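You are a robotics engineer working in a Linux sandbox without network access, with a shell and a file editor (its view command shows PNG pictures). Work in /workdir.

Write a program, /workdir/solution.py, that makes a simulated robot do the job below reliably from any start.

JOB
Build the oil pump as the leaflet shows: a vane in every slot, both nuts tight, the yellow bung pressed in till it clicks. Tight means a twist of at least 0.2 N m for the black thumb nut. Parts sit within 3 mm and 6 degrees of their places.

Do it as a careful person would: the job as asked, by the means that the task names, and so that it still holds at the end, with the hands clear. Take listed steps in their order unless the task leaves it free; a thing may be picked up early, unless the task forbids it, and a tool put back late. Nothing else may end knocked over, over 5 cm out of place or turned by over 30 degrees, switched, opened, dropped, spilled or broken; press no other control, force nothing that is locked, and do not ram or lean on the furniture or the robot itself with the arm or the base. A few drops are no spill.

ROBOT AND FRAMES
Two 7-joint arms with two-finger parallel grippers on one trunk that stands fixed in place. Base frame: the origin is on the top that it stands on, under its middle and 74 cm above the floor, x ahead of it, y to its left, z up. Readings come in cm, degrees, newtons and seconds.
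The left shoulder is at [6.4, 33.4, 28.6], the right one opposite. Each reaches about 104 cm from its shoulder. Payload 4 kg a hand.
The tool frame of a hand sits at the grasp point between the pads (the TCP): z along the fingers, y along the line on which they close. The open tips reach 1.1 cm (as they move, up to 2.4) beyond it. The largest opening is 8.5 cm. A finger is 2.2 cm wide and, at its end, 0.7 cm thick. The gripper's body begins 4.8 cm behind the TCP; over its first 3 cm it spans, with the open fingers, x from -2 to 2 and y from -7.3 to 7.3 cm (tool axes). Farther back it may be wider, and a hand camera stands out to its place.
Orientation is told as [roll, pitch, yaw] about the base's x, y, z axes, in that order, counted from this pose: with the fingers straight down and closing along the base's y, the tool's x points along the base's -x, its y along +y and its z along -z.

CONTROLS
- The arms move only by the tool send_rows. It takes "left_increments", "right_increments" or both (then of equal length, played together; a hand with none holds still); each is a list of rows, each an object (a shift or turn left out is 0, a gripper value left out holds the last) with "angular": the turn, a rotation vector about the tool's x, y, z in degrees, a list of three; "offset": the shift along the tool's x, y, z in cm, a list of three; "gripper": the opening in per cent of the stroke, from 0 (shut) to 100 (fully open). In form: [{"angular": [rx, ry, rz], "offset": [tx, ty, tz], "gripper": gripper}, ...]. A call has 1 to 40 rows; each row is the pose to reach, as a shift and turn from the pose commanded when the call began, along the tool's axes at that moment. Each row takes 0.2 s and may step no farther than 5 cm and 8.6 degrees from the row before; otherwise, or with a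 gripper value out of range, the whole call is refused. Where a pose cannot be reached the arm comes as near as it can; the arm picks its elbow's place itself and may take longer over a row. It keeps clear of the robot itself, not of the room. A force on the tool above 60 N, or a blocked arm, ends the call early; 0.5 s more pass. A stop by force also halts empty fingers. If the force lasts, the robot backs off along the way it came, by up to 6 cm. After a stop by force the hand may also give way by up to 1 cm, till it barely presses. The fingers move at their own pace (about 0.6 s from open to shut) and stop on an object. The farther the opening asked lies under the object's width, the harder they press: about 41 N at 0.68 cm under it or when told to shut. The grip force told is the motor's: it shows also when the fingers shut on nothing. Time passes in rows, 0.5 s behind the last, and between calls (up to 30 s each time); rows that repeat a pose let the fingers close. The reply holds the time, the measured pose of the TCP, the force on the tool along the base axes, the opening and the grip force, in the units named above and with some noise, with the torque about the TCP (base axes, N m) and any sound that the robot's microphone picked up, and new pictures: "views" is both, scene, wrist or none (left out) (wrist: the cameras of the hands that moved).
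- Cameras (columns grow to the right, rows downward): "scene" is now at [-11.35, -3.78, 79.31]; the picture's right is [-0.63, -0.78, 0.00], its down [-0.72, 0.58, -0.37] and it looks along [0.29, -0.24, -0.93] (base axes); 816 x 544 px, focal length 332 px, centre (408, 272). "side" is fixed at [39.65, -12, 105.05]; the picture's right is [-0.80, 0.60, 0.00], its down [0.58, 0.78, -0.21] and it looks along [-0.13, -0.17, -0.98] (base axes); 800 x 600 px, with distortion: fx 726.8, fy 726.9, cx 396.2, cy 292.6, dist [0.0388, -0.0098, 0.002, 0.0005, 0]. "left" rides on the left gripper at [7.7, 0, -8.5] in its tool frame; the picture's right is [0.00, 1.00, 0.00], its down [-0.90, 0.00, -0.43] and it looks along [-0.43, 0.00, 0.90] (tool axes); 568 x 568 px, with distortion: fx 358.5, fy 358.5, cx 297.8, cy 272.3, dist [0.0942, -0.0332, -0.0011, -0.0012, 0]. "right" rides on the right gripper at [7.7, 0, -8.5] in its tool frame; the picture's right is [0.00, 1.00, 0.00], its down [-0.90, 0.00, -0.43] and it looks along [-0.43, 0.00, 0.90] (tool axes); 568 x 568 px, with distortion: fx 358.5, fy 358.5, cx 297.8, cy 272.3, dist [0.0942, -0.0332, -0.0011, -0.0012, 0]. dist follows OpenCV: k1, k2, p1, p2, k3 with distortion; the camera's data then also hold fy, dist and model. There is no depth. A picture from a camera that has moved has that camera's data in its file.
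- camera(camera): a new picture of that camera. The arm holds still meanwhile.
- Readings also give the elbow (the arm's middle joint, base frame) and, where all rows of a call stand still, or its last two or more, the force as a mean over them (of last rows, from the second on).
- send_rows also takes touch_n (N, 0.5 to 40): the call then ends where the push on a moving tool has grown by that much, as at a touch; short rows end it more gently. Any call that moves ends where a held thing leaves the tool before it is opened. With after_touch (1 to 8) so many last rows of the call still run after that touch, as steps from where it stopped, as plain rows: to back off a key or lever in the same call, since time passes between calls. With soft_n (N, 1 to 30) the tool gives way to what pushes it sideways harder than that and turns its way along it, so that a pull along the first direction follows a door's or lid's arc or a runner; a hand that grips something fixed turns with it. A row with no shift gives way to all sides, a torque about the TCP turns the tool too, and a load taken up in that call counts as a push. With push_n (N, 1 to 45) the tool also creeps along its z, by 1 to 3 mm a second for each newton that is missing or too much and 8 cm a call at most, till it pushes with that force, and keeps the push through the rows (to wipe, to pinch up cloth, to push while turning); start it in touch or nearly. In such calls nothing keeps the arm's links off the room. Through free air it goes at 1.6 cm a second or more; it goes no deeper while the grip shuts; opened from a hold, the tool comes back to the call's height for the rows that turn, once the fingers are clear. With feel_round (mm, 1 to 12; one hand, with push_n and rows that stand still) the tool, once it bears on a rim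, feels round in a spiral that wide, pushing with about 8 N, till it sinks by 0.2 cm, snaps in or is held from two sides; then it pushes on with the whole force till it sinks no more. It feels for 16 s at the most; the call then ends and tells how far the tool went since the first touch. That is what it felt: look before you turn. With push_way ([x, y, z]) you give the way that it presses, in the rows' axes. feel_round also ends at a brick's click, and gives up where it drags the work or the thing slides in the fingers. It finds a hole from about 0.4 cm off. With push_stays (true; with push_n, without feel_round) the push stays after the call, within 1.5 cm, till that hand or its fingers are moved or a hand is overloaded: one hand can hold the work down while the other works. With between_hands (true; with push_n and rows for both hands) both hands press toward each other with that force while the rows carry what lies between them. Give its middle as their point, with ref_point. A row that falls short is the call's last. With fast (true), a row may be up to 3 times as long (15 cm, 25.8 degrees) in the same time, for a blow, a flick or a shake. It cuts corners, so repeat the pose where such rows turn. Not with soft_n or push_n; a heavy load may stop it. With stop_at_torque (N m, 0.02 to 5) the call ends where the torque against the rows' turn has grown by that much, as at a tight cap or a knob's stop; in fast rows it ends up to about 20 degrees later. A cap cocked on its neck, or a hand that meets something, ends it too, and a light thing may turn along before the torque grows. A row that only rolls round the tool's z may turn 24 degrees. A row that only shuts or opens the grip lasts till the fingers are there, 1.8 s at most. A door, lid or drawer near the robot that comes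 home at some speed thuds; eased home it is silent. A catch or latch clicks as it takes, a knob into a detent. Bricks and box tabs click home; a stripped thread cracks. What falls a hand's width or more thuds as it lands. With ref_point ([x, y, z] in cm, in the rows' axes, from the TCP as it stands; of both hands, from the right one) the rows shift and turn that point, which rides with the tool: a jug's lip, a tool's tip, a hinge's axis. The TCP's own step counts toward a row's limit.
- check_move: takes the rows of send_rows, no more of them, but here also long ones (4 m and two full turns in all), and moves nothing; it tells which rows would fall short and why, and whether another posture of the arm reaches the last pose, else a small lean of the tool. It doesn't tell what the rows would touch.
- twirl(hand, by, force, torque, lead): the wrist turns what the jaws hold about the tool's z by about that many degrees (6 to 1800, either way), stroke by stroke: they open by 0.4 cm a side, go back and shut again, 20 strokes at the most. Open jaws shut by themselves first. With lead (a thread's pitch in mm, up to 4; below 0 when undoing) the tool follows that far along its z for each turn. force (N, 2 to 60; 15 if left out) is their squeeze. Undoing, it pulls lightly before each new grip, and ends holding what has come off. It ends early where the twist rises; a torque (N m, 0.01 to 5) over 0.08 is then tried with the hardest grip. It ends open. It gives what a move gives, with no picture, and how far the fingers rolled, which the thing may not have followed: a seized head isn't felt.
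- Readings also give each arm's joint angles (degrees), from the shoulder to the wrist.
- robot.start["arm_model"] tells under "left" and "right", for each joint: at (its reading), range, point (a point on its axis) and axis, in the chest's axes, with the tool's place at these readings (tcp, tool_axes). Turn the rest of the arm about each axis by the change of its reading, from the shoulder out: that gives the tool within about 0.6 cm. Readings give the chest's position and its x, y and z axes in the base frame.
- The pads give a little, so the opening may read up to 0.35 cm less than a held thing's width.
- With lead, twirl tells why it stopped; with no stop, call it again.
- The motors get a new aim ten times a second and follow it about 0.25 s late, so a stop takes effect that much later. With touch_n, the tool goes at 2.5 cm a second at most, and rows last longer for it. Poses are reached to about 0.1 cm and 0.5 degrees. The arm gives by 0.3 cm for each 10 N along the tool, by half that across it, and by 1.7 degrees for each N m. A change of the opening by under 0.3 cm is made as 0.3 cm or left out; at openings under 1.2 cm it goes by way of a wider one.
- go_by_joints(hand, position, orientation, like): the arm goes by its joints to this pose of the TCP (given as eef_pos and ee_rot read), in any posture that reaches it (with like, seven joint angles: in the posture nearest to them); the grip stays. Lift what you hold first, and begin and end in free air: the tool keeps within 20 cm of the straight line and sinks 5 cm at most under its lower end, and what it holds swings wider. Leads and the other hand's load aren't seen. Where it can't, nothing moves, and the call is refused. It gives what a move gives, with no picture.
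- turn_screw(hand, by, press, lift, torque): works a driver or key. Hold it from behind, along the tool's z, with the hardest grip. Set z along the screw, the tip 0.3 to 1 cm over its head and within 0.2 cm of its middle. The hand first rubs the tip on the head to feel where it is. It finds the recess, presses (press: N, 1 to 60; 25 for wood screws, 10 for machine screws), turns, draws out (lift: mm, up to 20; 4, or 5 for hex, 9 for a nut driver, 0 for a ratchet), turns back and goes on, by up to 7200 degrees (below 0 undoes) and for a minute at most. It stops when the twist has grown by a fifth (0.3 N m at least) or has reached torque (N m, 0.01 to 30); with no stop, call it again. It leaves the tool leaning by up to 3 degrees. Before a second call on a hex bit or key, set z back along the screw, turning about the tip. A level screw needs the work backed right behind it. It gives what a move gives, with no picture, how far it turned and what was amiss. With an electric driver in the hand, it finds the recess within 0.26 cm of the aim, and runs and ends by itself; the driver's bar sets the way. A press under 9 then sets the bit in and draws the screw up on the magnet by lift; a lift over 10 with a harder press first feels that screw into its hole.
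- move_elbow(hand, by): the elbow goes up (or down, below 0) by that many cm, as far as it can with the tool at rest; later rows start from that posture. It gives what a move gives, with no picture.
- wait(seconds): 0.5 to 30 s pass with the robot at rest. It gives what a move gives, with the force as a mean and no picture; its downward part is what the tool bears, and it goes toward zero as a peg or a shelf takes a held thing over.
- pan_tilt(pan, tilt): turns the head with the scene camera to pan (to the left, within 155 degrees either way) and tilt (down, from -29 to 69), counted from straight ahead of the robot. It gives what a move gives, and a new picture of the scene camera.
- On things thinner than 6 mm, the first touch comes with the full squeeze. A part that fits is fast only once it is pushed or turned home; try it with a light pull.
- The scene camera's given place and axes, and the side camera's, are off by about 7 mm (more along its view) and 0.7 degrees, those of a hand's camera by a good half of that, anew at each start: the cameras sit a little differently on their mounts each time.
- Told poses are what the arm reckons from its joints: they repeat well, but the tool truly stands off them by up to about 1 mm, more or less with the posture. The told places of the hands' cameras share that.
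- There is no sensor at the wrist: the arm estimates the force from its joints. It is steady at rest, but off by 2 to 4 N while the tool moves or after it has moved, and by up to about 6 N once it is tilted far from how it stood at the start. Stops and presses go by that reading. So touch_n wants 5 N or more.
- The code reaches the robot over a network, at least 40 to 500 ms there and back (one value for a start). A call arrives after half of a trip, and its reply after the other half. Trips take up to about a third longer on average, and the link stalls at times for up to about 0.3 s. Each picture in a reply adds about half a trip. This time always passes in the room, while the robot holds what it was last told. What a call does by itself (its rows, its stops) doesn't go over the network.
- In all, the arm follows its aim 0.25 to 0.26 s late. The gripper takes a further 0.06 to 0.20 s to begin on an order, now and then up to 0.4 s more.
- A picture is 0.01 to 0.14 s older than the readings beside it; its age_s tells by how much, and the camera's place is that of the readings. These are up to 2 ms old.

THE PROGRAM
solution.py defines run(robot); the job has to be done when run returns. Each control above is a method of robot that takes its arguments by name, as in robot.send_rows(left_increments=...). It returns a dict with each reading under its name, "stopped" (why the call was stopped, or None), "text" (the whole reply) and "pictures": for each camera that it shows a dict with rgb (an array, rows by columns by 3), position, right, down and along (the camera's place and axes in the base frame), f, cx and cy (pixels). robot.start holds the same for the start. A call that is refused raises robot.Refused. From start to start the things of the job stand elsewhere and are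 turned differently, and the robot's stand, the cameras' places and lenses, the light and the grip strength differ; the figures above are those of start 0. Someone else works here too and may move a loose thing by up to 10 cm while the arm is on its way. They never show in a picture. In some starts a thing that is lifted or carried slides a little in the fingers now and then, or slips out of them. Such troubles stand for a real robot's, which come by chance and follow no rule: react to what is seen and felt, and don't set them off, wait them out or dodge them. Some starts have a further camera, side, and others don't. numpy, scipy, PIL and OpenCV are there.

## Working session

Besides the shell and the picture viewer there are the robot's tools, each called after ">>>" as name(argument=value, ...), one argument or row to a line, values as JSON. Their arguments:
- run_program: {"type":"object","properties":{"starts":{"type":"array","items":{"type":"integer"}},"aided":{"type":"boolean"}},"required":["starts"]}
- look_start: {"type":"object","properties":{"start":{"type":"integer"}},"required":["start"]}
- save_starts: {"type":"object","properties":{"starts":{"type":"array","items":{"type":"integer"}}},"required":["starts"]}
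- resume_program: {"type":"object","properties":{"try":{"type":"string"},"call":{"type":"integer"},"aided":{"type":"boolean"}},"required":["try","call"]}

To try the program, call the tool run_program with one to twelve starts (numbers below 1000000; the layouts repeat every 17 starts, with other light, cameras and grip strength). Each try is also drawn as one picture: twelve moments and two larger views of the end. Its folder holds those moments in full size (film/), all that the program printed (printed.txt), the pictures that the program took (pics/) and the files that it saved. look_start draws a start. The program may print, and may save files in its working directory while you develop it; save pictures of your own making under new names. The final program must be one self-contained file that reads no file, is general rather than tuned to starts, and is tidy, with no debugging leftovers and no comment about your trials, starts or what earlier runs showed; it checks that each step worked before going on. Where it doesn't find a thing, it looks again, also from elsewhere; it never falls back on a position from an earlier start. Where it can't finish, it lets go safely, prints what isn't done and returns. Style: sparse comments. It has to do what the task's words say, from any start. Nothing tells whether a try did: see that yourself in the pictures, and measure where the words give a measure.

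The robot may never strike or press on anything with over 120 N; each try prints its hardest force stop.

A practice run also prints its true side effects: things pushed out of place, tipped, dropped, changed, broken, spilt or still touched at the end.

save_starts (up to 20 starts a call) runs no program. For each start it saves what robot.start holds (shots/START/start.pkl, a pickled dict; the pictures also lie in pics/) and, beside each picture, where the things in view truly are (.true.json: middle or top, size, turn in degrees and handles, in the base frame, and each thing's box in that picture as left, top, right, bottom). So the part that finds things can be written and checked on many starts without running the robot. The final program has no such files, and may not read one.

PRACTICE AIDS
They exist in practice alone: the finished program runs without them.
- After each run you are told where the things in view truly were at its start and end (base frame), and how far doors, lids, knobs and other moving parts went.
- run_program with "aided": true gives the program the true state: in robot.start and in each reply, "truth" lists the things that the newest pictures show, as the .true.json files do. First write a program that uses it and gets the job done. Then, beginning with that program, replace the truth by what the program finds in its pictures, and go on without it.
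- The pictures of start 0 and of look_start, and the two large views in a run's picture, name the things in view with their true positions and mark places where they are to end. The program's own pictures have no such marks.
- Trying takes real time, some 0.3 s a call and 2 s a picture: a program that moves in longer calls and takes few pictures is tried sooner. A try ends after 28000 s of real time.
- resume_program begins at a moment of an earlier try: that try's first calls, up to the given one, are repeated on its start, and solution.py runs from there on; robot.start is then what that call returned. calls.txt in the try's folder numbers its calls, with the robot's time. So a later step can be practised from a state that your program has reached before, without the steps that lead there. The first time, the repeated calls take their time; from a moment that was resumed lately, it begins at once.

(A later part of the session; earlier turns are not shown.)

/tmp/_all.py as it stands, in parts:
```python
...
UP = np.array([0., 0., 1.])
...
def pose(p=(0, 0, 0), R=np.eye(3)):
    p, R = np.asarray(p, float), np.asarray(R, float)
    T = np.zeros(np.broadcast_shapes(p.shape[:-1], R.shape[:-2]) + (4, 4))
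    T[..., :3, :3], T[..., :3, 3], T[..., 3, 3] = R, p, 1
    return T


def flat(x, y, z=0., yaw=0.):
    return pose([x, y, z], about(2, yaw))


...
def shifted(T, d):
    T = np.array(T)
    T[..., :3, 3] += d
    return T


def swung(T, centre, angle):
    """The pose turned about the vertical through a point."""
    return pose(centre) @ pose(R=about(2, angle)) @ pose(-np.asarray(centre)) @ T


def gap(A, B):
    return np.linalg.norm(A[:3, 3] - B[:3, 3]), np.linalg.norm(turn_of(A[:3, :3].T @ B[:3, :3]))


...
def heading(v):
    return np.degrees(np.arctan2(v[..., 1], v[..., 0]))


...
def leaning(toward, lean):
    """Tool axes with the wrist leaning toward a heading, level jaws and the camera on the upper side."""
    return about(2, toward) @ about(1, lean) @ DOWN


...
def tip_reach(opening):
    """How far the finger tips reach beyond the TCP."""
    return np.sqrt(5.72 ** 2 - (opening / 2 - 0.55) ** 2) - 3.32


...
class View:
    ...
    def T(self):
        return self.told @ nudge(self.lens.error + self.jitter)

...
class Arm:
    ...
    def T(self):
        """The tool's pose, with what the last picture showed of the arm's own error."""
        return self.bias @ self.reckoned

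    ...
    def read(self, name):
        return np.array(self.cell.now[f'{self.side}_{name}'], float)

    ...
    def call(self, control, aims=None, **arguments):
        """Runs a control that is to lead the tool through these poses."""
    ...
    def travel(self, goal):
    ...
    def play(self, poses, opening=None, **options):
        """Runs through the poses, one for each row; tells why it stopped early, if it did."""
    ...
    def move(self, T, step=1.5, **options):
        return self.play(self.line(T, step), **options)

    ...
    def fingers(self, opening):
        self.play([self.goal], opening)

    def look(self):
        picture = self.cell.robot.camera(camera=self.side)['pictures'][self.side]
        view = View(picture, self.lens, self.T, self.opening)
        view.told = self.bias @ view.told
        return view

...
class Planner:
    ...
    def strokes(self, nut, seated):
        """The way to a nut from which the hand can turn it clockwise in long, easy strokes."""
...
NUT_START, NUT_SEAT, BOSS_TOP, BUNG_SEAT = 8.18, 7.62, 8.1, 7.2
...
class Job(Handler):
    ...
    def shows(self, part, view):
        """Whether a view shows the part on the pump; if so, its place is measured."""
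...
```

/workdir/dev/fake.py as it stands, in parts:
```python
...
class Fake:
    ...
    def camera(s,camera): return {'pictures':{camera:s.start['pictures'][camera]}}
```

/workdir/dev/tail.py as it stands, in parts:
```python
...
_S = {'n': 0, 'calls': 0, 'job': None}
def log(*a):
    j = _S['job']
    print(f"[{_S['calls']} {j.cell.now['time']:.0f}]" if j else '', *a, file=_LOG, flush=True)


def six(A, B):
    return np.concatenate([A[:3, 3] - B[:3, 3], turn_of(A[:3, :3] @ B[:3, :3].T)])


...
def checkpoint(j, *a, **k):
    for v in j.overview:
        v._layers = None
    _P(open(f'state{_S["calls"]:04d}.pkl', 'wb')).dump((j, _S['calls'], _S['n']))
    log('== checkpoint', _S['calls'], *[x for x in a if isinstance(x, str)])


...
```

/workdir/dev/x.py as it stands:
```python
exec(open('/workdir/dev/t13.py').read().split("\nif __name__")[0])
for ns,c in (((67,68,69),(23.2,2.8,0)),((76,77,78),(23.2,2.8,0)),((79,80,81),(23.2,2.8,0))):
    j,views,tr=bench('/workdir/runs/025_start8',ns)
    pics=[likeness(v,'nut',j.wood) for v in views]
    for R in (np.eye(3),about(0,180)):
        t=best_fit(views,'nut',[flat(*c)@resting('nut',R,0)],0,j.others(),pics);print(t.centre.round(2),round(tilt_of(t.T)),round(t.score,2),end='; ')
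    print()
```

```bash
cd /workdir && cat dev/tail.py && cat dev/lg.sh dev/rs.sh dev/mk.sh && ls runs | tail -20 && ls runs/026_start52 | head -80
```

```text
# ---- development hooks ----
import pickle, time, traceback, os
np.set_printoptions(precision=2, suppress=True, linewidth=220)
_LOG = open('log.txt', 'w')
_S = {'n': 0, 'calls': 0, 'job': None}


def log(*a):
    j = _S['job']
    print(f"[{_S['calls']} {j.cell.now['time']:.0f}]" if j else '', *a, file=_LOG, flush=True)


def six(A, B):
    return np.concatenate([A[:3, 3] - B[:3, 3], turn_of(A[:3, :3] @ B[:3, :3].T)])


def hook(cls, name, after=None, before=None):
    if not hasattr(cls, name):
        return
    f = getattr(cls, name)

    def g(self, *a, **k):
        pre = before(self, *a, **k) if before else None
        try:
            r = f(self, *a, **k)
        except Trouble as e:
            if isinstance(e, Lost) and name == 'call':
                log('   lost at', e.part.centre, a[0], self.opening, self.cell.now['stopped'], [l for l in self.cell.now['text'].split('\n') if l.startswith('heard')])
            if not getattr(e, 'logged', 0) and not isinstance(e, Refusal):
                log('!!', name, type(e).__name__, str(e)[:70], *([(np.array(k.get('like')) - self.q).round()] if isinstance(e, Refusal) else [])); e.logged = 1
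            raise
        if after:
            after(self, r, pre, *a, **k)
        return r
    setattr(cls, name, g)


def _called(self, r, pre, control, *a, **k):
    now = self.cell.now
    snd = [l[:110] for l in now['text'].split('\n') if not l.startswith(('left_', 'right_', 'chest', 'time', 'left joints', 'right joints', 'stopped', 'head pan', 'stops so far'))]
    if (r and 'changed by as much' not in r) or snd:
        log('   call', control, 'stopped:', (r or '')[:130], snd, 'F', self.read('wrist_force'), 'M', self.read('wrist_torque'))


def _count(self, *a, **k):
    _S['calls'] += 1


def _looked(self, v, pre):
    _S['n'] += 1
    _S['view'] = v
    v.n = _S['n']
    v.truth = _S.get('truth')


def truly(part):
    t = _S.get('truth')
    if not t:
        return ''
    t = [x for x in (t['things'] if isinstance(t, dict) else t) if part.kind in x['name']]
    x = min(t, key=lambda x: np.linalg.norm(x['centre'] - part.centre), default=None)
    return f"TRUE {x['centre'] - part.centre} tilt {x.get('tilt')} vs {tilt_of(part.T):.0f} yaw {wrap(x['yaw'] - yaw_of(part.T), 90):.0f}" if x else 'TRUE none'


def alltrue(kind):
    t = _S.get('truth')
    t = [x for x in (t['things'] if isinstance(t, dict) else t) if kind in x['name']] if t else []
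    return [(x['centre'], x.get('tilt')) for x in t if all(np.linalg.norm(x['centre'] - k.centre) > .7 for k in _S['job'].cell.all(kind))]


def snap(tag, v=None):
    v, j = v or _S['view'], _S['job']
    pickle.dump(dict(rgb=v.rgb, told=v.told, jitter=v.jitter, lens=v.lens.error, focal=v.focal, middle=v.middle, dist=v.dist, tool=v.tool, opening=v.opening,
                     truth=_S.get('truth') if v is _S['view'] else v.truth, things=[(t.kind, t.T, t is j.arm.held) for t in j.cell.things]), open(f'v{v.n:03d}_{tag}.pkl', 'wb'))


hook(Arm, 'call', _called, _count)
hook(Arm, 'look', _looked, _count)
hook(Arm, 'travel')
_route = Arm.route


def _routed(self, goal):
    try:
        return _route(self, goal)
    except Blocked:
        pickle.dump((self.side, self.q, goal, self.opening, [a.q for a in self.cell.arms], [(t.kind, t.T) for t in self.cell.things], self.held and self.hold), open(f'route{_S["calls"]}.pkl', 'wb'))
        raise


Arm.route = _routed
hook(Arm, 'move', lambda s, r, p, T, *a, **k: _S.setdefault('errs', []).append(six(s.T, T)[:3].round(3)))
hook(Arm, 'settle', lambda s, r, p, T, *a: log('   settle', p, *_S['errs'], six(s.T, T)[3:]), lambda s, T, *a: _S.update(errs=[]) or six(s.T, T)[:3])
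hook(Arm, 'register', lambda s, r, p, v, *a: log('   register', six(s.T, p)), lambda s, *a: s.T)
hook(Bench, 'find_pump', lambda s, r, p: log('pump', s.body.T[:3, 3], s.arm.lens.error, [(t.T[:2, 3], round(t.score, 2)) for t in s.cell.all('leaflet')]))
hook(Bench, 'study_pump', lambda s, r, p: log('study', s.body.T[:3, 3], round(yaw_of(s.body.T), 2), s.arm.lens.error, s.cell.all('unions')[0].centre))
hook(Bench, 'seek', lambda s, r, p, v, kind, *a: log(' seek', kind, [(t.centre.round(1), round(tilt_of(t.T)), round(t.score, 2)) for t in r]))
hook(Bench, 'confirm', lambda s, r, p, part, v: (log('  confirm', v.n, part.kind, r, round(part.score, 2), six(part.T, p)), snap('confirm')), lambda s, part, v: part.T)
hook(Job, 'plan', lambda s, w, p, part, seats: log('plan NONE', part.kind, part.centre, round(tilt_of(part.T))) if not w else log('plan', part.kind, 'final' if w.put.seat in seats else 'STOP', f'cost {w.cost:.1f} lean {np.degrees(np.arcsin(w.tool[2, 0])):.0f} drop {w.put.drop:.2f} open {w.opening:.2f} cpu {time.process_time() - p:.0f}'), lambda *a: time.process_time())
hook(Job, 'grasp', lambda s, r, p, part, w, *a: log('  held', part.kind, s.arm.opening, s.arm.read('finger_force'), six(s.arm.hold, inv(w.grip))))
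hook(Job, 'measure_hold', lambda s, r, p, v: (log('  hold', v.n, round(s.arm.held.score, 2), six(s.arm.hold, p), truly(s.arm.held)), snap('hold')), lambda s, v: s.arm.hold)
hook(Job, 'lower', lambda s, r, p, *a: log('  lower', round(r, 2), s.arm.read('wrist_force')))
hook(Job, 'shows', lambda s, r, p, part, v: (log('  sight', v.n, part.kind, r, round(part.score, 2), six(part.T, p), 'z', round(part.T[2, 3] - s.cell.level, 2)), snap('sight', v)), lambda s, part, *a: part.T)
hook(Job, 'recover', None, lambda s, t: log('** recover', t))
hook(Job, 'drag', lambda s, r, p, *a: log('  drag', r))
hook(Job, 'relay', lambda s, r, p, *a: log('  relay', r))
hook(Bench, 'suspects', lambda s, r, p, v, kind, place, *a: log('  suspects', [x.n for x in v], place[:2].round(), [(t.centre.round(1), round(tilt_of(t.T)), round(t.score, 2)) for t in r[:3]], f'cpu {time.process_time() - p:.0f}', alltrue(kind)), lambda *a: time.process_time())
hook(Bench, 'search', lambda s, r, p, *a: log('  found', r.kind, r.centre, round(tilt_of(r.T)), round(r.score, 2), truly(r)))
hook(Job, 'set_down', lambda s, r, p: log('  set down'))
hook(Bench, 'close_view', lambda s, r, p, *a: snap('close', r))
hook(Bench, 'sweep', lambda s, r, p, *a: s.body and [snap('sweep', v) for v in r])
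hook(Job, 'press', lambda s, r, p, *a: log('  press', r))
hook(Job, 'start_nut')
hook(Job, 'tighten', lambda s, r, p, *a: log('  tight', s.arm.read('finger_force')))
hook(Planner, 'strokes', lambda s, w, p, *a: log('  strokes', w.sweep, round(np.degrees(np.arcsin(w.tool[2, 0]))), w.q))
hook(Job, '__init__', lambda s, r, p, robot: _S.update(job=s))


class _P(pickle.Pickler):
    def persistent_id(self, o):
        if isinstance(o, type) and globals().get(o.__name__) is o:
            return 'class', o.__name__
        if isinstance(o, Face):
            return 'none', 0
        if o is _S['job'].cell.robot:
            return 'robot', 0
        if o is _S['job'].cell.now:
            return 'now', 0
        if isinstance(o, Shape):
            for k, v in SHAPES.items():
                if v is o:
                    return 'shape', k


def checkpoint(j, *a, **k):
    for v in j.overview:
        v._layers = None
    _P(open(f'state{_S["calls"]:04d}.pkl', 'wb')).dump((j, _S['calls'], _S['n']))
    log('== checkpoint', _S['calls'], *[x for x in a if isinstance(x, str)])


hook(Job, 'add', None, checkpoint)
_run = run


def _resume(robot, path):
    class U(pickle.Unpickler):
        def persistent_load(self, p):
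            return {'class': globals().get(p[1]), 'none': None, 'robot': robot, 'now': robot.start, 'shape': SHAPES.get(p[1])}[p[0]]
    j, _S['calls'], _S['n'] = U(open(path, 'rb')).load()
    _S['job'] = j
    globals().get('experiment', Job.assemble)(j)


def run(robot):
    camera = robot.camera

    def kept(**k):
        r = camera(**k)
        _S['truth'] = r.get('truth')
        return r
    robot.camera = kept
    try:
        if 'RESUME' in globals():
            _resume(robot, RESUME)
        else:
            _run(robot)
    except Exception:
        log(traceback.format_exc())
        print('EXC', traceback.format_exc().splitlines()[-1])
    log('end cpu', round(time.process_time()), 'fitted', len(_S['job'].fitted))
#!/bin/bash
# lg.sh RUN [from-pattern] [width] [drop-pattern]
grep -v '^  \|^Trace\|^$' /workdir/runs/$1/log.txt | sed -n "/${2:-study}/,\$p" | grep -v "${4:-settle\|register}" | sed 's/np.float64//g;s/array//g;s/  */ /g;s/\[ /[/g;s/ \]/]/g;s/-0\. /0 /g;s/0\. /0 /g;s/-0\.\]/0]/g;s/ 0\./ ./g;s/-0\./-./g;s/^\[\([0-9]*\) [0-9]*\]/\1/' | cut -c1-${3:-170}
#!/bin/bash
# rs.sh RUN STATE [extra]: builds a resuming solution and tells the call number
cd /workdir
t=$(grep "checkpoint $2 " runs/$1/log.txt | sed 's/^\[[0-9]* \([0-9.]*\)\].*/\1/')
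echo "RESUME = '/workdir/runs/$1/state$(printf %04d $2).pkl'" > dev/x.py
dev/mk.sh dev/tail.py dev/x.py $3
awk -v t=$t '{d=$2-t; if(d<0)d=-d; if(d<0.6)print}' runs/$1/calls.txt
#!/bin/bash
# builds solution.py from src plus optional extra files
cd /workdir
python3 - "$@" <<'PY'
import sys,glob
parts=[open(f).read().strip('\n') for f in sorted(glob.glob('src/*.py'))+sys.argv[1:]]
open('solution.py','w').write('\n\n\n'.join(parts)+'\n')
PY
python3 -c "import ast;ast.parse(open('solution.py').read())" && wc -l solution.py
023_start0
023_start1
023_start16
023_start3
023_start6
023_start7
024_start0
024_start1
024_start16
024_start3
024_start6
024_start7
025_start3
025_start8
026_start51
026_start52
026_start53
026_start55
026_start57
026_start67
calls.txt
film
film.png
log.txt
pics
printed.txt
solution.py
state0025.pkl
state0044.pkl
state0062.pkl
state0081.pkl
state0098.pkl
state0116.pkl
state0141.pkl
state0167.pkl
state0193.pkl
state0219.pkl
state0238.pkl
state0279.pkl
state0361.pkl
state0440.pkl
v007_close.pkl
v008_close.pkl
v009_close.pkl
v010_close.pkl
v011_confirm.pkl
v012_hold.pkl
v013_sight.pkl
v014_confirm.pkl
v015_hold.pkl
v016_sight.pkl
v017_confirm.pkl
v018_hold.pkl
v019_sight.pkl
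v020_confirm.pkl
v021_hold.pkl
v022_sight.pkl
v023_confirm.pkl
v024_hold.pkl
v025_sight.pkl
v026_confirm.pkl
v027_hold.pkl
v028_sight.pkl
v029_confirm.pkl
v030_hold.pkl
v031_sight.pkl
v032_confirm.pkl
v033_hold.pkl
v034_sight.pkl
v035_confirm.pkl
v036_hold.pkl
v037_sight.pkl
v038_confirm.pkl
v039_hold.pkl
v040_sight.pkl
v041_confirm.pkl
v042_hold.pkl
v043_confirm.pkl
v044_hold.pkl
v045_sight.pkl
v046_confirm.pkl
v047_hold.pkl
v048_sight.pkl
v049_sight.pkl
v050_sight.pkl
v051_sight.pkl
v052_sight.pkl
v053_sight.pkl
v054_sight.pkl
v055_sight.pkl
v056_confirm.pkl
v057_hold.pkl
v058_sight.pkl
v059_sight.pkl
v060_sight.pkl
v061_sight.pkl
v062_sight.pkl
v063_sight.pkl
v064_sight.pkl
v065_sight.pkl
```

```bash
cd /workdir && dev/lg.sh 026_start52 "checkpoint 279" 200 | head -70; cat dev/x2.py dev/x3.py dev/x4.py | head -80; sed -n 300,345p runs/026_start52/calls.txt | cut -c1-200
```

```text
279 == checkpoint 279 nut
279 plan nut final cost 3.7 lean 30 drop .00 open 3.98 cpu 0
283 confirm 46 nut True .65 [-.02 .02 .02 0 0 .]
288 held nut 2.6 40.5 [0.01 0 -.02 0 .1 .]
297 hold 47 .52 [-.08 .01 .12 -.09 -.34 -.05] 
299 lower .08 [-.6 1.1 4.6]
304 strokes 150.0 -20 [-51. 11.66 -20 136.81 26.31 48.42 30.53]
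309 sight 48 nut True .82 [-.02 -.02 0 .12 -.25 0] z 8.18
312 sight 49 nut True .64 [0.03 -.02 .02 .08 -.12 0] z 8.2
320 sight 50 nut True .68 [0.02 0 -.16 .06 -.12 .] z 8.04
328 sight 51 nut True .72 [0.02 -.01 -.15 .07 -.11 0] z 7.89
336 sight 52 nut True .73 [0.01 .02 -.16 .1 -.02 .] z 7.74
344 sight 53 nut True .77 [0 0 -.16 .07 .01 0] z 7.58
347 call send_rows stopped: stopped in row 14 (right hand): the held thing left the tool; the commanded pose is now the measured one [] F [-3.9 .8 1.5] M [0.03 -.21 -.25]
352 sight 54 nut True .78 [0.01 0 -.02 .07 -.01 .] z 7.56
360 sight 55 nut True .76 [0 .01 .01 .04 .06 .] z 7.58
361 tight .2
361 == checkpoint 361 nut
361 plan nut final cost 3.9 lean 30 drop .00 open 3.98 cpu 0
364 confirm 56 nut True .71 [-.03 .19 -.01 0 0 .]
369 held nut 2.6 40.6 [0.01 0 -.01 0 .2 .]
376 hold 57 .51 [-.06 -.01 .1 -.19 -1.74 -.1] 
378 lower .16 [-1.3 .8 5.4]
383 strokes 150.0 45 [26.85 30.21 30 133.1 10.8 59.1 -154.03]
388 sight 58 nut True .63 [0 -.01 -.14 .01 .01 .] z 8.04
391 sight 59 nut True .65 [0.01 0 .1 .02 .03 0] z 8.14
399 sight 60 nut True .64 [0.01 .01 -.14 -.01 .01 0] z 8.0
407 sight 61 nut True .66 [0 -.01 -.15 .02 .01 0] z 7.84
415 sight 62 nut True .7 [0.01 0 -.15 .01 .02 0] z 7.7
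423 sight 63 nut True .68 [0 0 -.19 .01 0 .] z 7.51
431 sight 64 nut True .7 [0.01 0 .02 .02 .03 .] z 7.52
439 sight 65 nut True .72 [0 0 -.02 0 .03 .] z 7.5
440 tight .0
440 == checkpoint 440 bung
440 plan bung final cost 3.8 lean 25 drop .00 open 3.40 cpu 0
444 confirm 66 bung True .76 [-.08 .14 0 .01 0 0]
449 held bung 2.01 40.8 [-.05 0 -.06 0 -.21 .]
456 hold 67 .58 [0.11 -.01 -.01 -.01 .7 -.02] 
458 lower .31 [-1.1 2.7 11.3]
459 call send_rows stopped: ['heard: snap'] F [-.8 3. 25.1] M [-.3 -.21 -.01]
463 sight 68 bung True .78 [0 .02 -.1 -.01 .01 .] z 7.3
464 end cpu 48 fitted 14
def rep(j, tag):
    a = j.arm
    log(tag, 'err', six(a.T, a.goal), 'F', a.read('wrist_force'), 'M', a.read('wrist_torque'), 'op', a.opening, a.read('finger_force'), j.cell.now.get('left_mean force'), j.cell.now.get('left_mean torque'))


def truth(j, tag):
    r = j.cell.robot.camera(camera=j.arm.side)
    t = r['truth']
    t = t['things'] if isinstance(t, dict) else t
    log(tag, [{k: v for k, v in x.items() if k in ('centre', 'yaw', 'foot_top_z') or tag == 'full'} for x in t if 'nut' in x['name'] and x['centre'][2] > 5])


def experiment(j):
    a = j.arm
    nut = j.fitted[-1]
    seated = flat(*nut.T[:2, 3], 7.7 + j.cell.level + 0.2)
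    way = j.planner.strokes(nut, seated)
    log('strokes', way.sweep, way.q)
    a.fingers(4)
    a.travel(way.q)
    v = a.look()
    a.register(v, [j.body] + j.fitted[:-1], j.others())
    fit_on_bench([v], nut, j.others(), freedom=(0.2, 0.2, 0.1, 0.01, 0.01, 0.01))
    snap('nut')
    log('nut', nut.T[:3, 3])
    d = (nut.T - seated)[:3, 3] * (1, 1, 0)
    tool, c = shifted(way.tool, d), nut.T[:3, 3]
    a.move(tool, 0.7, opening=3.4)
    truth(j, 'full')
    turns = np.linspace(0, way.sweep, int(way.sweep / 7.5) + 1)
    for k in range(14):
        a.fingers(2.58 - 0.3)
        m0 = a.read('wrist_torque')
        s = a.play([swung(tool, c, -x) for x in [*turns[1:], turns[-1], turns[-1]]])
        rep(j, f'stroke {k} {m0}')
        if k == 0:
            log(j.cell.now['text'].replace('\n', '/'))
        a.fingers(3.4)
        a.play([swung(tool, c, -x) for x in turns[-2::-1]])
        truth(j, '')
        if k in (6, 8, 10):
            checkpoint(j, 'stroke')
    j.tool, j.c, j.turns = tool, c, turns
    checkpoint(j, 'stroke')
exec(open('/workdir/dev/x2.py').read().split('def experiment')[0])
def experiment(j):
    a = j.arm
    tool, c = j.tool, j.c
    def stroke(tag, op, side, step, n, **k):
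        a.move(tool)
        a.fingers(op)
        t = tool @ pose([0, side, 0])
        if side:
            a.move(t, 0.15)
        s = a.play([swung(t, c, -x) for x in step * np.arange(1, n + 1)], **k)
        rep(j, tag)
        a.move(swung(tool, c, -step * n), 0.15)
        a.fingers(3.4)
        truth(j, '')
    op = 2.58 - 0.6
    stroke('weak slow', op, 0, 3, 20)
    stroke('weak', op, 0, 8, 10)
    stroke('weak', op, 0, 8, 10)
    stroke('weak fast', op, 0, 24, 4, fast=True)
    stroke('weak side .25', op, 0.25, 8, 10)
    stroke('weak side .5', op, 0.5, 8, 10)
    stroke('full', 0, 0, 8, 10)
    stroke('full', 0, 0, 8, 10)
    stroke('full fast', 0, 0, 24, 4, fast=True)
    stroke('full side .25', 0, 0.25, 8, 10)
    stroke('full side .5', 0, 0.5, 8, 10)
def rep(j, tag):
    a = j.arm
    log(tag, 'z', a.T[2, 3].round(3), 'err', six(a.T, a.goal), 'F', a.read('wrist_force'), 'M', a.read('wrist_torque'), 'op', a.opening,
        [l for l in j.cell.now['text'].split('\n') if not l.startswith(('left_', 'right_', 'chest', 'time', 'head pan', 'left joints'))])


def truth(j, tag):
    r = j.cell.robot.camera(camera=j.arm.side)
    t = r['truth']
300 678.4 s send_rows
301 683.2 s send_rows
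302 688.3 s send_rows
303 693.3 s send_rows
304 698.1 s send_rows
305 699.2 s send_rows
306 699.3 s camera
307 704.0 s send_rows
308 708.8 s send_rows
309 713.9 s send_rows
310 718.6 s send_rows
311 723.4 s send_rows
312 728.2 s send_rows
313 729.1 s send_rows
314 729.2 s camera
315 733.9 s send_rows
316 738.8 s send_rows
317 743.8 s send_rows
318 748.7 s send_rows
319 753.5 s send_rows
320 758.4 s send_rows
321 759.4 s send_rows
322 759.5 s camera
323 764.1 s send_rows
324 769.4 s send_rows
325 774.3 s send_rows
326 779.5 s send_rows
327 784.4 s send_rows
328 789.1 s send_rows
329 790.1 s send_rows
330 790.2 s camera
331 795.4 s send_rows
332 800.0 s send_rows
333 803.7 s send_rows
334 807.3 s send_rows
335 812.1 s send_rows
336 816.9 s send_rows
337 817.8 s send_rows
338 817.9 s camera
339 823.0 s send_rows
340 827.8 s send_rows
341 832.7 s send_rows
342 837.5 s send_rows
343 842.5 s send_rows
344 847.4 s send_rows
345 848.4 s send_rows
```

```bash
cd /workdir && grep -l "weak slow" runs/*/log.txt; for f in $(grep -l "weak slow" runs/*/log.txt); do cat $f | cut -c1-260; done; for f in $(grep -l "stroke 1 " runs/*/log.txt); do echo $f; grep -v "^  " $f | cut -c1-250 | tail -34; done
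```

```text
runs/016_start3/log.txt
[347 888] weak slow err [-0.06  0.06 -0.05  0.09  0.07  0.36] F [-2.7  3.2 -0.1] M [-0.11  0.    0.14] op 2.58 19.2 None None
[349 891]  [{'centre': [18.5, 55.0, 8.3], 'yaw': 20.0, 'foot_top_z': [7.6, 9.1]}]
[352 899] weak err [ 0.02  0.08 -0.03  0.23 -0.02  0.26] F [-1.3  2.2  0.8] M [0.1  0.06 0.17] op 2.58 19.6 None None
[354 902]  [{'centre': [18.5, 55.0, 8.3], 'yaw': 17.0, 'foot_top_z': [7.6, 9.1]}]
[357 910] weak err [ 0.02  0.06 -0.02  0.27 -0.12 -0.04] F [-2.1  2.6  1.3] M [0.06 0.03 0.23] op 2.58 19.8 None None
[359 912]  [{'centre': [18.5, 55.0, 8.3], 'yaw': 16.0, 'foot_top_z': [7.6, 9.1]}]
[362 920] weak fast err [0.01 0.   0.1  0.21 0.02 0.16] F [-1.2 -1.6  2.4] M [ 0.02 -0.05  0.05] op 2.58 19.6 None None
[364 922]  [{'centre': [18.5, 55.0, 8.3], 'yaw': 15.0, 'foot_top_z': [7.6, 9.1]}]
[368 932] weak side .25 err [-0.15  0.25  0.05  0.26  0.2   0.56] F [-4.1  5.5 -0.4] M [0.2  0.07 0.15] op 2.58 19.4 None None
[370 935]  [{'centre': [18.5, 55.0, 8.3], 'yaw': 14.0, 'foot_top_z': [7.6, 9.1]}]
[374 945] weak side .5 err [-0.27  0.44  0.04  0.66  0.56  0.36] F [-8.4  9.6  0.8] M [0.27 0.18 0.1 ] op 2.58 20.1 None None
[376 948]  [{'centre': [18.5, 55.0, 8.3], 'yaw': 14.0, 'foot_top_z': [7.6, 9.1]}]
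[379 956] full err [ 0.02  0.05 -0.    0.16  0.17  0.46] F [-3.   2.1  0. ] M [ 0.14 -0.24  0.26] op 2.55 32.4 None None
[381 959]  [{'centre': [18.5, 55.0, 8.3], 'yaw': 7.0, 'foot_top_z': [7.6, 9.1]}]
[384 967] full err [ 0.04  0.07  0.03  0.23 -0.02  0.36] F [-1.3  3.4 -0.8] M [-0.27 -0.17  0.14] op 2.55 33.2 None None
[386 970]  [{'centre': [18.5, 55.0, 8.3], 'yaw': 6.0, 'foot_top_z': [7.6, 9.1]}]
[389 977] full fast err [0.04 0.02 0.12 0.01 0.   0.46] F [-1.4 -1.   3.5] M [-0.14 -0.07  0.14] op 2.58 32.8 None None
[391 980]  [{'centre': [18.5, 55.0, 8.3], 'yaw': 4.0, 'foot_top_z': [7.6, 9.1]}]
[395 989] full side .25 err [-0.16  0.23 -0.01  0.35  0.24  0.36] F [-5.4  6.2  0.5] M [-0.09  0.05  0.14] op 2.58 33.2 None None
[397 992]  [{'centre': [18.5, 55.0, 8.3], 'yaw': 3.0, 'foot_top_z': [7.6, 9.1]}]
[401 1002] full side .5 err [-0.32  0.44  0.05  0.47  0.49  0.66] F [-6.6 10.4 -1. ] M [0.02 0.2  0.11] op 2.58 32.4 None None
[403 1005]  [{'centre': [18.5, 55.0, 8.3], 'yaw': 3.0, 'foot_top_z': [7.6, 9.1]}]
[403 1005] end cpu 1
runs/013_start3/log.txt
[290 701] stroke 0 [-0.08  0.08  0.26] err [-0.09  0.   -0.07  0.11  0.35  0.36] F [-2.4  0.1 -0.1] M [0.04 0.07 0.  ] op 2.55 8.3 [-2.31, 0.12, -0.16] None
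[290 701] time: 701.4/left_eef_pos: [18.57, 54.97, 10.62]/left_ee_rot: [0.2, -0.3, 130.4]/left_wrist_force: [-2.4, 0.1, -0.1]/left_mean force: [-2.31, 0.12, -0.16]/left_wrist_torque: [0.04, 0.07, 0.0]/left_opening: 2.55/left_finger_force: 8.3/left_jo
[292 708]  [{'centre': [18.5, 55.0, 8.9], 'yaw': -64.0, 'foot_top_z': [8.2, 9.7]}]
[294 715] stroke 1 [ 0.15 -0.08 -0.02] err [-0.1   0.01 -0.06  0.38  0.18 -0.14] F [-2.8  2.3  0.2] M [0.29 0.18 0.01] op 2.58 9.5 [-2.76, 2.41, 0.15] None
[296 721]  [{'centre': [18.5, 55.0, 8.9], 'yaw': 146.0, 'foot_top_z': [8.1, 9.6]}]
[298 728] stroke 2 [0.11 0.37 0.03] err [-0.11  0.   -0.05  0.09  0.07 -0.04] F [-2.5 -0.1 -0.1] M [0.1  0.06 0.02] op 2.58 9.7 [-2.33, -0.15, -0.02] None
[300 734]  [{'centre': [18.5, 55.0, 8.8], 'yaw': -1.0, 'foot_top_z': [8.1, 9.6]}]
[302 741] stroke 3 [0.05 0.16 0.  ] err [-0.07  0.   -0.04 -0.18  0.23 -0.24] F [-1.8 -0.7  0.5] M [0.02 0.24 0.17] op 2.58 9.7 [-1.9, -0.68, 0.51] None
[304 747]  [{'centre': [18.5, 55.0, 8.8], 'yaw': -146.0, 'foot_top_z': [8.0, 9.5]}]
[306 754] stroke 4 [0.02 0.26 0.05] err [-0.07 -0.04 -0.04  0.18  0.27 -0.24] F [-1.9  0.2  0.2] M [0.02 0.24 0.03] op 2.55 10.6 [-1.85, -0.03, 0.12] None
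[308 761]  [{'centre': [18.5, 55.0, 8.7], 'yaw': 69.0, 'foot_top_z': [8.0, 9.5]}]
[310 768] stroke 5 [-0.11 -0.01  0.11] err [-0.11  0.01 -0.05  0.02  0.14  0.06] F [-3.6  2.3  0.3] M [-0.09  0.01  0.07] op 2.58 9.8 [-3.7, 2.26, 0.17] None
[312 775]  [{'centre': [18.5, 55.0, 8.7], 'yaw': -80.0, 'foot_top_z': [7.9, 9.4]}]
[314 782] stroke 6 [0.3  0.07 0.05] err [-0.07 -0.01 -0.04 -0.05  0.08  0.06] F [-3.9 -0.6  0. ] M [ 0.02 -0.01 -0.06] op 2.58 9.7 [-3.99, -0.41, 0.0] None
[316 788]  [{'centre': [18.5, 55.0, 8.6], 'yaw': 134.0, 'foot_top_z': [7.9, 9.4]}]
[316 788] == checkpoint 316 stroke
[318 795] stroke 7 [ 0.   -0.08  0.14] err [-0.1   0.03 -0.04 -0.04  0.22  0.16] F [-5.1  2.6 -0.6] M [-0.09  0.03 -0.09] op 2.58 9.8 [-4.86, 2.51, -0.48] None
[320 801]  [{'centre': [18.5, 55.0, 8.6], 'yaw': -15.0, 'foot_top_z': [7.8, 9.3]}]
[322 808] stroke 8 [ 0.07 -0.13 -0.15] err [-0.08 -0.01 -0.04 -0.05  0.08 -0.24] F [-2.5  0.3 -0.1] M [ 0.01 -0.07  0.06] op 2.58 10.1 [-2.41, 0.06, 0.24] None
[324 814]  [{'centre': [18.5, 55.0, 8.5], 'yaw': -165.0, 'foot_top_z': [7.8, 9.3]}]
[324 814] == checkpoint 324 stroke
[326 821] stroke 9 [0.02 0.18 0.08] err [-0.06 -0.02 -0.02  0.09  0.07  0.06] F [-3.1 -0.4  1.4] M [-0.11  0.05  0.11] op 2.58 9.7 [-2.99, -0.42, 1.24] None
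[328 827]  [{'centre': [18.5, 55.0, 8.5], 'yaw': 48.0, 'foot_top_z': [7.7, 9.2]}]
[330 834] stroke 10 [-0.14  0.14 -0.01] err [-0.07 -0.02 -0.03 -0.03  0.36 -0.04] F [-2.  -0.4  0.1] M [-0.01  0.12  0.02] op 2.58 9.8 [-1.71, -0.34, 0.11] None
[332 840]  [{'centre': [18.5, 55.0, 8.4], 'yaw': -98.0, 'foot_top_z': [7.7, 9.2]}]
[332 840] == checkpoint 332 stroke
[334 847] stroke 11 [-0.04  0.19  0.12] err [-0.06 -0.04 -0.04  0.02  0.14 -0.14] F [-2.3 -0.9  0. ] M [0.06 0.23 0.11] op 2.58 10.0 [-2.13, -0.96, -0.06] None
[336 853]  [{'centre': [18.5, 55.0, 8.4], 'yaw': 118.0, 'foot_top_z': [7.6, 9.1]}]
[338 860] stroke 12 [0.04 0.2  0.14] err [ 0.01 -0.1  -0.    0.1   0.21  0.06] F [-0.8 -2.4  0.3] M [-0.15  0.1   0.11] op 2.58 9.1 [-0.62, -2.36, 0.58] None
[340 866]  [{'centre': [18.5, 55.0, 8.3], 'yaw': 29.0, 'foot_top_z': [7.6, 9.1]}]
[342 874] stroke 13 [-0.14 -0.06  0.03] err [-0.05 -0.05  0.04 -0.04  0.22 -0.04] F [-2.  -0.8  0.5] M [-0.2   0.02  0.08] op 2.58 9.9 [-1.69, -0.51, 0.54] None
[344 880]  [{'centre': [18.5, 55.0, 8.3], 'yaw': 27.0, 'foot_top_z': [7.6, 9.1]}]
[344 880] == checkpoint 344 stroke
[344 880] end cpu 4
```

```bash
cd /workdir && cat > dev/x5.py <<'EOF'
def nutyaw(j, c):
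    t = j.cell.robot.camera(camera=j.arm.side)['truth']
    t = t['things'] if isinstance(t, dict) else t
    x = min([x for x in t if 'nut' in x['name']], key=lambda x: np.linalg.norm(np.array(x['centre']) - c))
    if not _S.get('once'):
        _S['once'] = 1
        log(x)
    return x['yaw']


def torque(j, n=25):
    a, M = j.arm, []
    for _ in range(n):
        a.call('wait', [a.aim], seconds=0.5)
        M.append(a.read('wrist_torque'))
    M = np.array(M)
    return M[:, 2].mean().round(3), M[:, 2].std().round(3), M[:5, 2].mean().round(3)


def extra(j):
    return [l for l in j.cell.now['text'].split('\n') if not l.startswith(('left_', 'right_', 'chest', 'time', 'head pan', 'left joints', 'right joints'))]


def experiment(j):
    a = j.arm
    nut = j.fitted[-2]
    width = 2.58
    seat = flat(*nut.T[:2, 3], j.cell.level + NUT_SEAT)
    way = j.planner.strokes(nut, shifted(seat, 0.1 * UP))
    a.fingers(width + 1.4)
    a.travel(way.q)
    j.shows(nut, a.look())
    tool, c = shifted(way.tool, (nut.T - seat)[:3, 3] * (1, 1, 0)), nut.T[:3, 3]
    a.move(tool, 0.5)
    log('yaw', nutyaw(j, c), 'open', torque(j))
    a.fingers(0)
    log('shut', torque(j), a.read('finger_force'))
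    a.play([swung(tool, c, -x) for x in np.arange(8, 49, 8)])
    log('turned', torque(j), a.read('finger_force'))
    a.fingers(width + 0.8)
    log('opened', torque(j), 'yaw', nutyaw(j, c))
    for limit in (0.15, 0.2, 0.25, 0.3, 0.4, 0.6):
        a.move(tool)
        a.fingers(0)
        s = a.play([swung(tool, c, -x) for x in np.arange(3, 61, 3)], stop_at_torque=limit)
        log('limit', limit, s, gap(a.T, tool), a.read('wrist_torque'))
        a.fingers(width + 0.8)
        log('   yaw', nutyaw(j, c))
    a.move(tool)
    j.tool, j.c = tool, c
    checkpoint(j, 'nut')
EOF
dev/rs.sh 026_start52 440 dev/x5.py
```

```text
2683 solution.py
425 1112.7 s send_rows
```

>>> resume_program(
  try="026_start52",
  call=425,
  aided=true,
)

```text
start 52: the program ran to its end; ended at 1296 s after 141 calls; force stops 0; side effects: none; picture: runs/027_start52/film.png
truly, at the start (base frame, cm): port plate middle [20.0, -72.5, 2.2], turned 90.0 degrees; port plate middle [11.0, -72.5, 2.2], turned 90.0 degrees; pump rotor middle [31.6, -69.3, 1.2], turned 157.0 degrees; cam ring middle [25.7, -58.5, 1.2], turned -54.0 degrees; pump vane middle [18.5, -25.2, 1.8], turned -180.0 degrees; pump vane middle [18.5, -21.0, 1.8], turned -180.0 degrees; pump vane middle [18.5, -16.8, 1.8], turned -180.0 degrees; pump vane middle [11.0, -25.2, 1.8], turned -180.0 degrees; pump vane middle [11.0, -21.0, 1.8], turned -180.0 degrees; pump vane middle [11.0, -16.8, 1.8], turned -180.0 degrees; pump cover middle [8.6, -45.0, 0.9], turned -57.0 degrees; black thumb nut middle [22.5, -31.6, 0.8], turned -63.0 degrees; black thumb nut middle [36.7, -51.2, 0.8], turned 13.0 degrees; priming bung middle [35.6, -38.4, 1.0], turned -159.0 degrees; spares box right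 front ear middle [30.9, 13.2, 0.2], turned to -0.0 degrees (shut 90.0, open 0.0); spares box inner wall middle [21.0, 8.3, 0.2], turned to 0.0 degrees (shut 90.0, open 0.0)
truly, at the end (base frame, cm): port plate middle [16.5, -46.0, 6.1], turned -90.0 degrees; port plate middle [16.5, -46.0, 3.1], turned 90.0 degrees; pump rotor middle [16.5, -46.0, 4.6], turned 90.0 degrees; cam ring middle [16.5, -46.0, 4.6], turned -90.0 degrees; pump cover middle [16.5, -46.0, 7.2], turned 89.0 degrees; black thumb nut middle [16.5, -50.0, 8.3], turned -175.0 degrees; black thumb nut middle [16.5, -42.0, 8.3], turned 156.0 degrees; priming bung middle [35.6, -38.4, 1.0], turned -159.0 degrees; pump leaflet middle [-11.8, -43.6, 13.3], turned 94.0 degrees; spares box right back ear middle [30.9, 33.2, 0.2], turned to 0.0 degrees (shut 90.0, open 0.0); spares box right side middle [30.9, 23.3, 0.2], turned to 0.0 degrees (shut 90.0, open 0.0); spares box right lid wing middle [29.9, 43.0, 0.2], turned to 0.0 degrees (shut 90.0, open 0.0); spares box back wall middle [21.0, 33.3, 0.2], turned to -0.0 degrees (shut 90.0, open 0.0); spares box middle [21.0, 23.3, 0.2], turned 0.0 degrees; spares box lid middle [21.0, 42.7, 0.2], turned to 0.0 degrees (shut 90.0, open 0.0)
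truly, parts that move: spares box right front ear turns from 90 (shut) to 0 (open) degrees: -0 at the start, -0 to -0 on the way, -0 at the end; spares box inner wall turns from 90 (shut) to 0 (open) degrees: 0 at the start, 0 to 0 on the way, 0 at the end; spares box right back ear turns from 90 (shut) to 0 (open) degrees: 0 at the start, 0 to 0 on the way, 0 at the end; spares box right side turns from 90 (shut) to 0 (open) degrees: 0 at the start, 0 to 0 on the way, 0 at the end; spares box wall top turns from 90 (shut) to 0 (open) degrees: -0 at the start, -0 to -0 on the way, -0 at the end; spares box left front ear turns from 90 (shut) to 0 (open) degrees: -0 at the start, -0 to -0 on the way, -0 at the end; spares box right lid wing turns from 90 (shut) to 0 (open) degrees: 0 at the start, 0 to 0 on the way, 0 at the end; spares box back wall turns from 90 (shut) to 0 (open) degrees: -0 at the start, -0 to -0 on the way, -0 at the end
```

```bash
cd /workdir && cat runs/027_start52/log.txt | sed 's/np.float64//g' | cut -c1-420
```

```text
[440 1115]   strokes 150.0 -20 [-42.3   10.98 -10.   136.98  24.21  47.47  33.4 ]
[444 1129]    register [ 0.03 -0.05  0.01 -0.07  0.13  0.02]
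[444 1129]   sight 66 nut True 0.8 [-0.02  0.02  0.01  0.08 -0.05 -0.  ] z 7.59
[445 1131] {'name': 'black thumb nut', 'centre': [16.5, -50.0, 8.3], 'size': [2.6, 2.6, 1.5], 'yaw': -172.0, 'tilt': 0, 'foot_top_z': [7.6, 9.1]}
[470 1158] yaw -172.0 open ((0.17), (0.006), (0.168))
[496 1186] shut ((0.186), (0.157), (0.154)) 40.8
[522 1215] turned ((-0.09), (0.176), (-0.222)) 41.1
[548 1242] opened ((0.001), (0.008), (0.0)) yaw -172.0
[551 1249]    call send_rows stopped: stopped in row 9 (right hand): the torque grew by the amount asked; the commanded pose is now the measured one [] F [0.9 0.9 1.8] M [ 0.08 -0.36 -0.13]
[551 1249] limit 0.15 stopped in row 9 (right hand): the torque grew by the amount asked; the commanded pose is now the measured one ((0.017751584080853405), (21.246459495371788)) [ 0.08 -0.36 -0.13]
[552 1250]    yaw -172.0
[555 1257] limit 0.2 None ((0.08092496341364017), (59.41452572767839)) [-0.1  -0.58  0.  ]
[556 1258]    yaw -173.0
[559 1263]    call send_rows stopped: stopped in row 3 (right hand): the torque grew by the amount asked; the commanded pose is now the measured one [] F [-1.   0.9  0.1] M [-0.37 -0.23  0.02]
[559 1263] limit 0.25 stopped in row 3 (right hand): the torque grew by the amount asked; the commanded pose is now the measured one ((0.10046726962944558), (1.9191589476901767)) [-0.37 -0.23  0.02]
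[560 1264]    yaw -173.0
[563 1271] limit 0.3 None ((0.0803933664033495), (59.24965743421815)) [-0.39 -0.27 -0.02]
[564 1273]    yaw -173.0
[567 1282] limit 0.4 None ((0.0933236760338749), (59.04966451266705)) [-0.22 -0.32  0.24]
[568 1283]    yaw -174.0
[571 1292] limit 0.6 None ((0.12817271369577482), (59.25035210821515)) [-0.25 -0.37 -0.05]
[572 1293]    yaw -175.0
[573 1296] == checkpoint 573 nut
[573 1296] end cpu 3 fitted 13
```

```bash
cd /workdir && grep -H "held nut" runs/02[0-6]_*/log.txt | awk '{print $1, $6, $7}' | sed 's/log.txt:.*[0-9] 2/ 2/' | sort -k3 -n | uniq | head -50; grep -H "strokes\|checkpoint.*bung" runs/026_start5[37]/log.txt | cut -c1-160
```

```text
runs/020_start26/log.txt:[295 31.4 [-0.03
runs/020_start26/log.txt:[364 30.4 [0.
runs/021_start31/ 27.7 [
runs/021_start31/ 28.1 [
runs/024_start0/log.txt:[628 40.9 [
runs/024_start0/log.txt:[653 40.5 [0.03
runs/024_start0/log.txt:[730 41.1 [-0.01
runs/024_start0/log.txt:[754 40.7 [
runs/024_start1/log.txt:[536 32.9 [
runs/024_start1/log.txt:[562 32.9 [
runs/024_start1/log.txt:[638 32.5 [
runs/024_start16/log.txt:[516 38.6 [-0.07
runs/024_start16/log.txt:[588 39.1 [-0.05
runs/024_start3/log.txt:[421 33.0 [0.01
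runs/024_start3/log.txt:[525 33.1 [-0.03
runs/024_start3/log.txt:[604 33.3 [-0.
runs/024_start6/log.txt:[404 32.5 [-0.05
runs/024_start6/log.txt:[482 33.1 [-0.03
runs/024_start6/log.txt:[507 33.2 [
runs/024_start7/log.txt:[612 31.8 [0.02
runs/024_start7/log.txt:[687 31.8 [0.04
runs/025_start3/log.txt:[238 33.0 [0.04
runs/025_start3/log.txt:[256 33.1 [-0.01
runs/025_start3/log.txt:[273 32.4 [-0.05
runs/025_start3/log.txt:[290 33.1 [-0.02
runs/025_start8/log.txt:[239 43.5 [0.01
runs/025_start8/log.txt:[435 44.1 [
runs/026_start51/ 29.5 [-0.03
runs/026_start51/log.txt:[340 30.2 [-0.02
runs/026_start52/log.txt:[288 40.5 [
runs/026_start52/log.txt:[369 40.6 [
runs/026_start53/log.txt:[293 33.9 [-0.01
runs/026_start53/log.txt:[369 34.3 [-0.04
runs/026_start55/log.txt:[369 35.9 [
runs/026_start55/log.txt:[437 36.1 [
runs/026_start55/log.txt:[456 36.0 [
runs/026_start57/log.txt:[278 32.1 [
runs/026_start57/log.txt:[356 32.0 [
runs/026_start67/log.txt:[302 38.3 [
runs/026_start67/log.txt:[374 39.3 [-0.03
runs/026_start53/log.txt:[304 722]   strokes 150.0 0 [-60.77   8.79   0.   134.49   0.    36.72 -39.23]
runs/026_start53/log.txt:[380 979]   strokes 150.0 -25 [-85.73  14.41 -10.   135.42 -19.26  50.34 -29.4 ]
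runs/026_start53/log.txt:[437 1198] == checkpoint 437 bung
runs/026_start57/log.txt:[289 588]   strokes 150.0 -5 [-64.68  11.03   0.   131.89  -5.45  40.73 -41.07]
runs/026_start57/log.txt:[368 831]   strokes 150.0 -25 [-85.67  14.58 -10.   135.28 -19.26  50.29 -29.45]
runs/026_start57/log.txt:[423 1028] == checkpoint 423 bung
```

```bash
cd /workdir && cat > dev/x6.py <<'EOF'
exec(open('/workdir/dev/x5.py').read().split('def experiment')[0])


def experiment(j):
    a = j.arm
    nut = j.fitted[-2]
    width = 2.58
    seat = flat(*nut.T[:2, 3], j.cell.level + NUT_SEAT)
    way = j.planner.strokes(nut, shifted(seat, 0.1 * UP))
    a.fingers(width + 1.4)
    a.travel(way.q)
    j.shows(nut, a.look())
    c = nut.T[:3, 3]
    tool = pose([c[0], c[1], seat[2, 3] + 0.55 + tip_reach(width)], leaning(heading(-way.tool[:3, 0]), 0))
    a.move(shifted(tool, 3 * UP), 0.5)
    a.move(tool, 0.5)
    log('yaw', nutyaw(j, c), a.q, six(a.T, tool))

    def tw(**k):
        a.move(tool)
        try:
            a.call('twirl', None, hand=a.side, **k)
            log('twirl', k, extra(j), a.cell.now['stopped'], 'yaw', nutyaw(j, c))
        except Refusal as e:
            log('refused', e)
    for t in (0.2, 0.25, 0.3):
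        tw(by=60, torque=t, lead=1.25)
    a.move(tool)
    a.fingers(0)
    a.play([swung(tool, c, x) for x in np.arange(8, 90, 8)])
    a.fingers(width + 0.8)
    log('undone', nutyaw(j, c))
    for t in (0.1, 0.15, 0.2, 0.25, 0.3, 0.4, 0.6):
        tw(by=120, torque=t, lead=1.25)
    a.move(tool)
    j.tool, j.c = tool, c
    checkpoint(j, 'nut')
EOF
sed -i "s/if (r and 'changed by as much' not in r) or snd:/if control != 'twirl' and ((r and 'changed by as much' not in r) or snd):/" dev/tail.py
dev/rs.sh 026_start57 423 dev/x6.py
```

```text
2669 solution.py
416 1027.5 s send_rows
```

>>> resume_program(
  try="026_start57",
  call=416,
  aided=true,
)

```text
start 57: the program ran to its end; ended at 1181 s after 42 calls; force stops 0; side effects: none; picture: runs/028_start57/film.png
truly, at the start (base frame, cm): port plate middle [15.0, 77.5, 2.2], turned -90.0 degrees; port plate middle [24.0, 77.5, 2.2], turned -90.0 degrees; pump rotor middle [1.8, 68.9, 1.2], turned -143.0 degrees; cam ring middle [27.7, 54.2, 1.2], turned 167.0 degrees; pump vane middle [16.5, 30.2, 1.8], turned 0.0 degrees; pump vane middle [16.5, 26.0, 1.8], turned 0.0 degrees; pump vane middle [16.5, 21.8, 1.8], turned 0.0 degrees; pump vane middle [24.0, 30.2, 1.8], turned 0.0 degrees; pump vane middle [24.0, 26.0, 1.8], turned 0.0 degrees; pump vane middle [24.0, 21.8, 1.8], turned 0.0 degrees; pump cover middle [9.1, 43.1, 0.9], turned 4.0 degrees; black thumb nut middle [5.7, 53.7, 0.8], turned 25.0 degrees; black thumb nut middle [23.3, 38.8, 0.8], turned 92.0 degrees; priming bung middle [32.9, 21.1, 1.0], turned 144.0 degrees; pump leaflet middle [49.1, 48.3, 13.3], turned -87.0 degrees; pen pot middle [52.0, 13.0, 4.9], turned -90.0 degrees
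truly, at the end (base frame, cm): port plate middle [18.5, 51.0, 6.1], turned 90.0 degrees; port plate middle [18.5, 51.0, 3.1], turned 90.0 degrees; pump rotor middle [18.5, 51.0, 4.6], turned 90.0 degrees; cam ring middle [18.5, 51.0, 4.6], turned -90.0 degrees; pump vane middle [18.5, 49.5, 4.6], turned 90.0 degrees; pump vane middle [19.8, 50.2, 4.6], turned -30.0 degrees; pump vane middle [19.8, 51.8, 4.6], turned 30.0 degrees; pump vane middle [18.5, 52.5, 4.6], turned 89.0 degrees; pump vane middle [17.1, 50.2, 4.6], turned 29.0 degrees; pump cover middle [18.5, 51.0, 7.2], turned 90.0 degrees; black thumb nut middle [18.5, 55.0, 8.3], turned -107.0 degrees; black thumb nut middle [18.5, 47.0, 8.3], turned 7.0 degrees; priming bung middle [32.9, 21.1, 1.0], turned 144.0 degrees; pump leaflet middle [49.1, 48.3, 13.3], turned -87.0 degrees; box leaflet middle [44.9, -25.0, 13.3], turned -90.0 degrees; spares box left back ear middle [23.9, -28.2, 0.2], turned to 0.0 degrees (shut 90.0, open 0.0)
truly, parts that move: spares box left back ear turns from 90 (shut) to 0 (open) degrees: 0 at the start, 0 to 0 on the way, 0 at the end; spares box inner wall turns from 90 (shut) to 0 (open) degrees: 0 at the start, 0 to 0 on the way, 0 at the end; spares box wall top turns from 90 (shut) to 0 (open) degrees: -0 at the start, -0 to -0 on the way, -0 at the end
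```

```bash
cd /workdir && cat runs/028_start57/log.txt | sed 's/np.float64//g' | cut -c1-520
```

```text
[423 1026]   strokes 150.0 0 [-60.8    9.03   0.   134.28   0.    36.69 -39.2 ]
[426 1032]    register [ 0.12  0.01  0.03 -0.03 -0.06  0.08]
[426 1032]   sight 66 nut True 0.78 [-0.   -0.03 -0.03  0.1  -0.02  0.  ] z 7.63
[428 1035] {'name': 'black thumb nut', 'centre': [18.5, 55.0, 8.3], 'size': [2.6, 2.6, 1.5], 'yaw': -103.0, 'tilt': 0, 'foot_top_z': [7.6, 9.1]}
[428 1035] yaw -103.0 [-60.8  14.9   0.2 137.5   0.2  27.7 -39.1] [-0.01  0.01  0.   -0.07  0.14 -0.02]
[430 1053] twirl {'by': 60, 'torque': 0.2, 'lead': 1.25} ['fingers rolled: 60.0', 'strokes: 3'] None yaw -104.0
[432 1062] twirl {'by': 60, 'torque': 0.25, 'lead': 1.25} ['fingers rolled: 60.0', 'strokes: 1'] None yaw -104.0
[434 1074] twirl {'by': 60, 'torque': 0.3, 'lead': 1.25} ['fingers rolled: 60.0', 'strokes: 1'] None yaw -105.0
[438 1082] undone -104.0
[440 1096] twirl {'by': 120, 'torque': 0.1, 'lead': 1.25} ['fingers rolled: 1.0', 'strokes: 2', 'stopped: the twist at the wrist rose to the torque asked for'] the twist at the wrist rose to the torque asked for yaw -104.0
[442 1109] twirl {'by': 120, 'torque': 0.15, 'lead': 1.25} ['fingers rolled: 0.0', 'strokes: 2', 'stopped: the twist at the wrist rose to the torque asked for'] the twist at the wrist rose to the torque asked for yaw -104.0
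[444 1121] twirl {'by': 120, 'torque': 0.2, 'lead': 1.25} ['fingers rolled: 120.0', 'strokes: 2'] None yaw -105.0
[446 1137] twirl {'by': 120, 'torque': 0.25, 'lead': 1.25} ['fingers rolled: 1.0', 'strokes: 2', 'stopped: the twist at the wrist rose to the torque asked for'] the twist at the wrist rose to the torque asked for yaw -105.0
[448 1148] twirl {'by': 120, 'torque': 0.3, 'lead': 1.25} ['fingers rolled: 120.0', 'strokes: 2'] None yaw -105.0
[450 1162] twirl {'by': 120, 'torque': 0.4, 'lead': 1.25} ['fingers rolled: 120.0', 'strokes: 2'] None yaw -106.0
[452 1176] twirl {'by': 120, 'torque': 0.6, 'lead': 1.25} ['fingers rolled: 120.0', 'strokes: 2'] None yaw -107.0
[453 1181] == checkpoint 453 nut
[453 1181] end cpu 4 fitted 13
```

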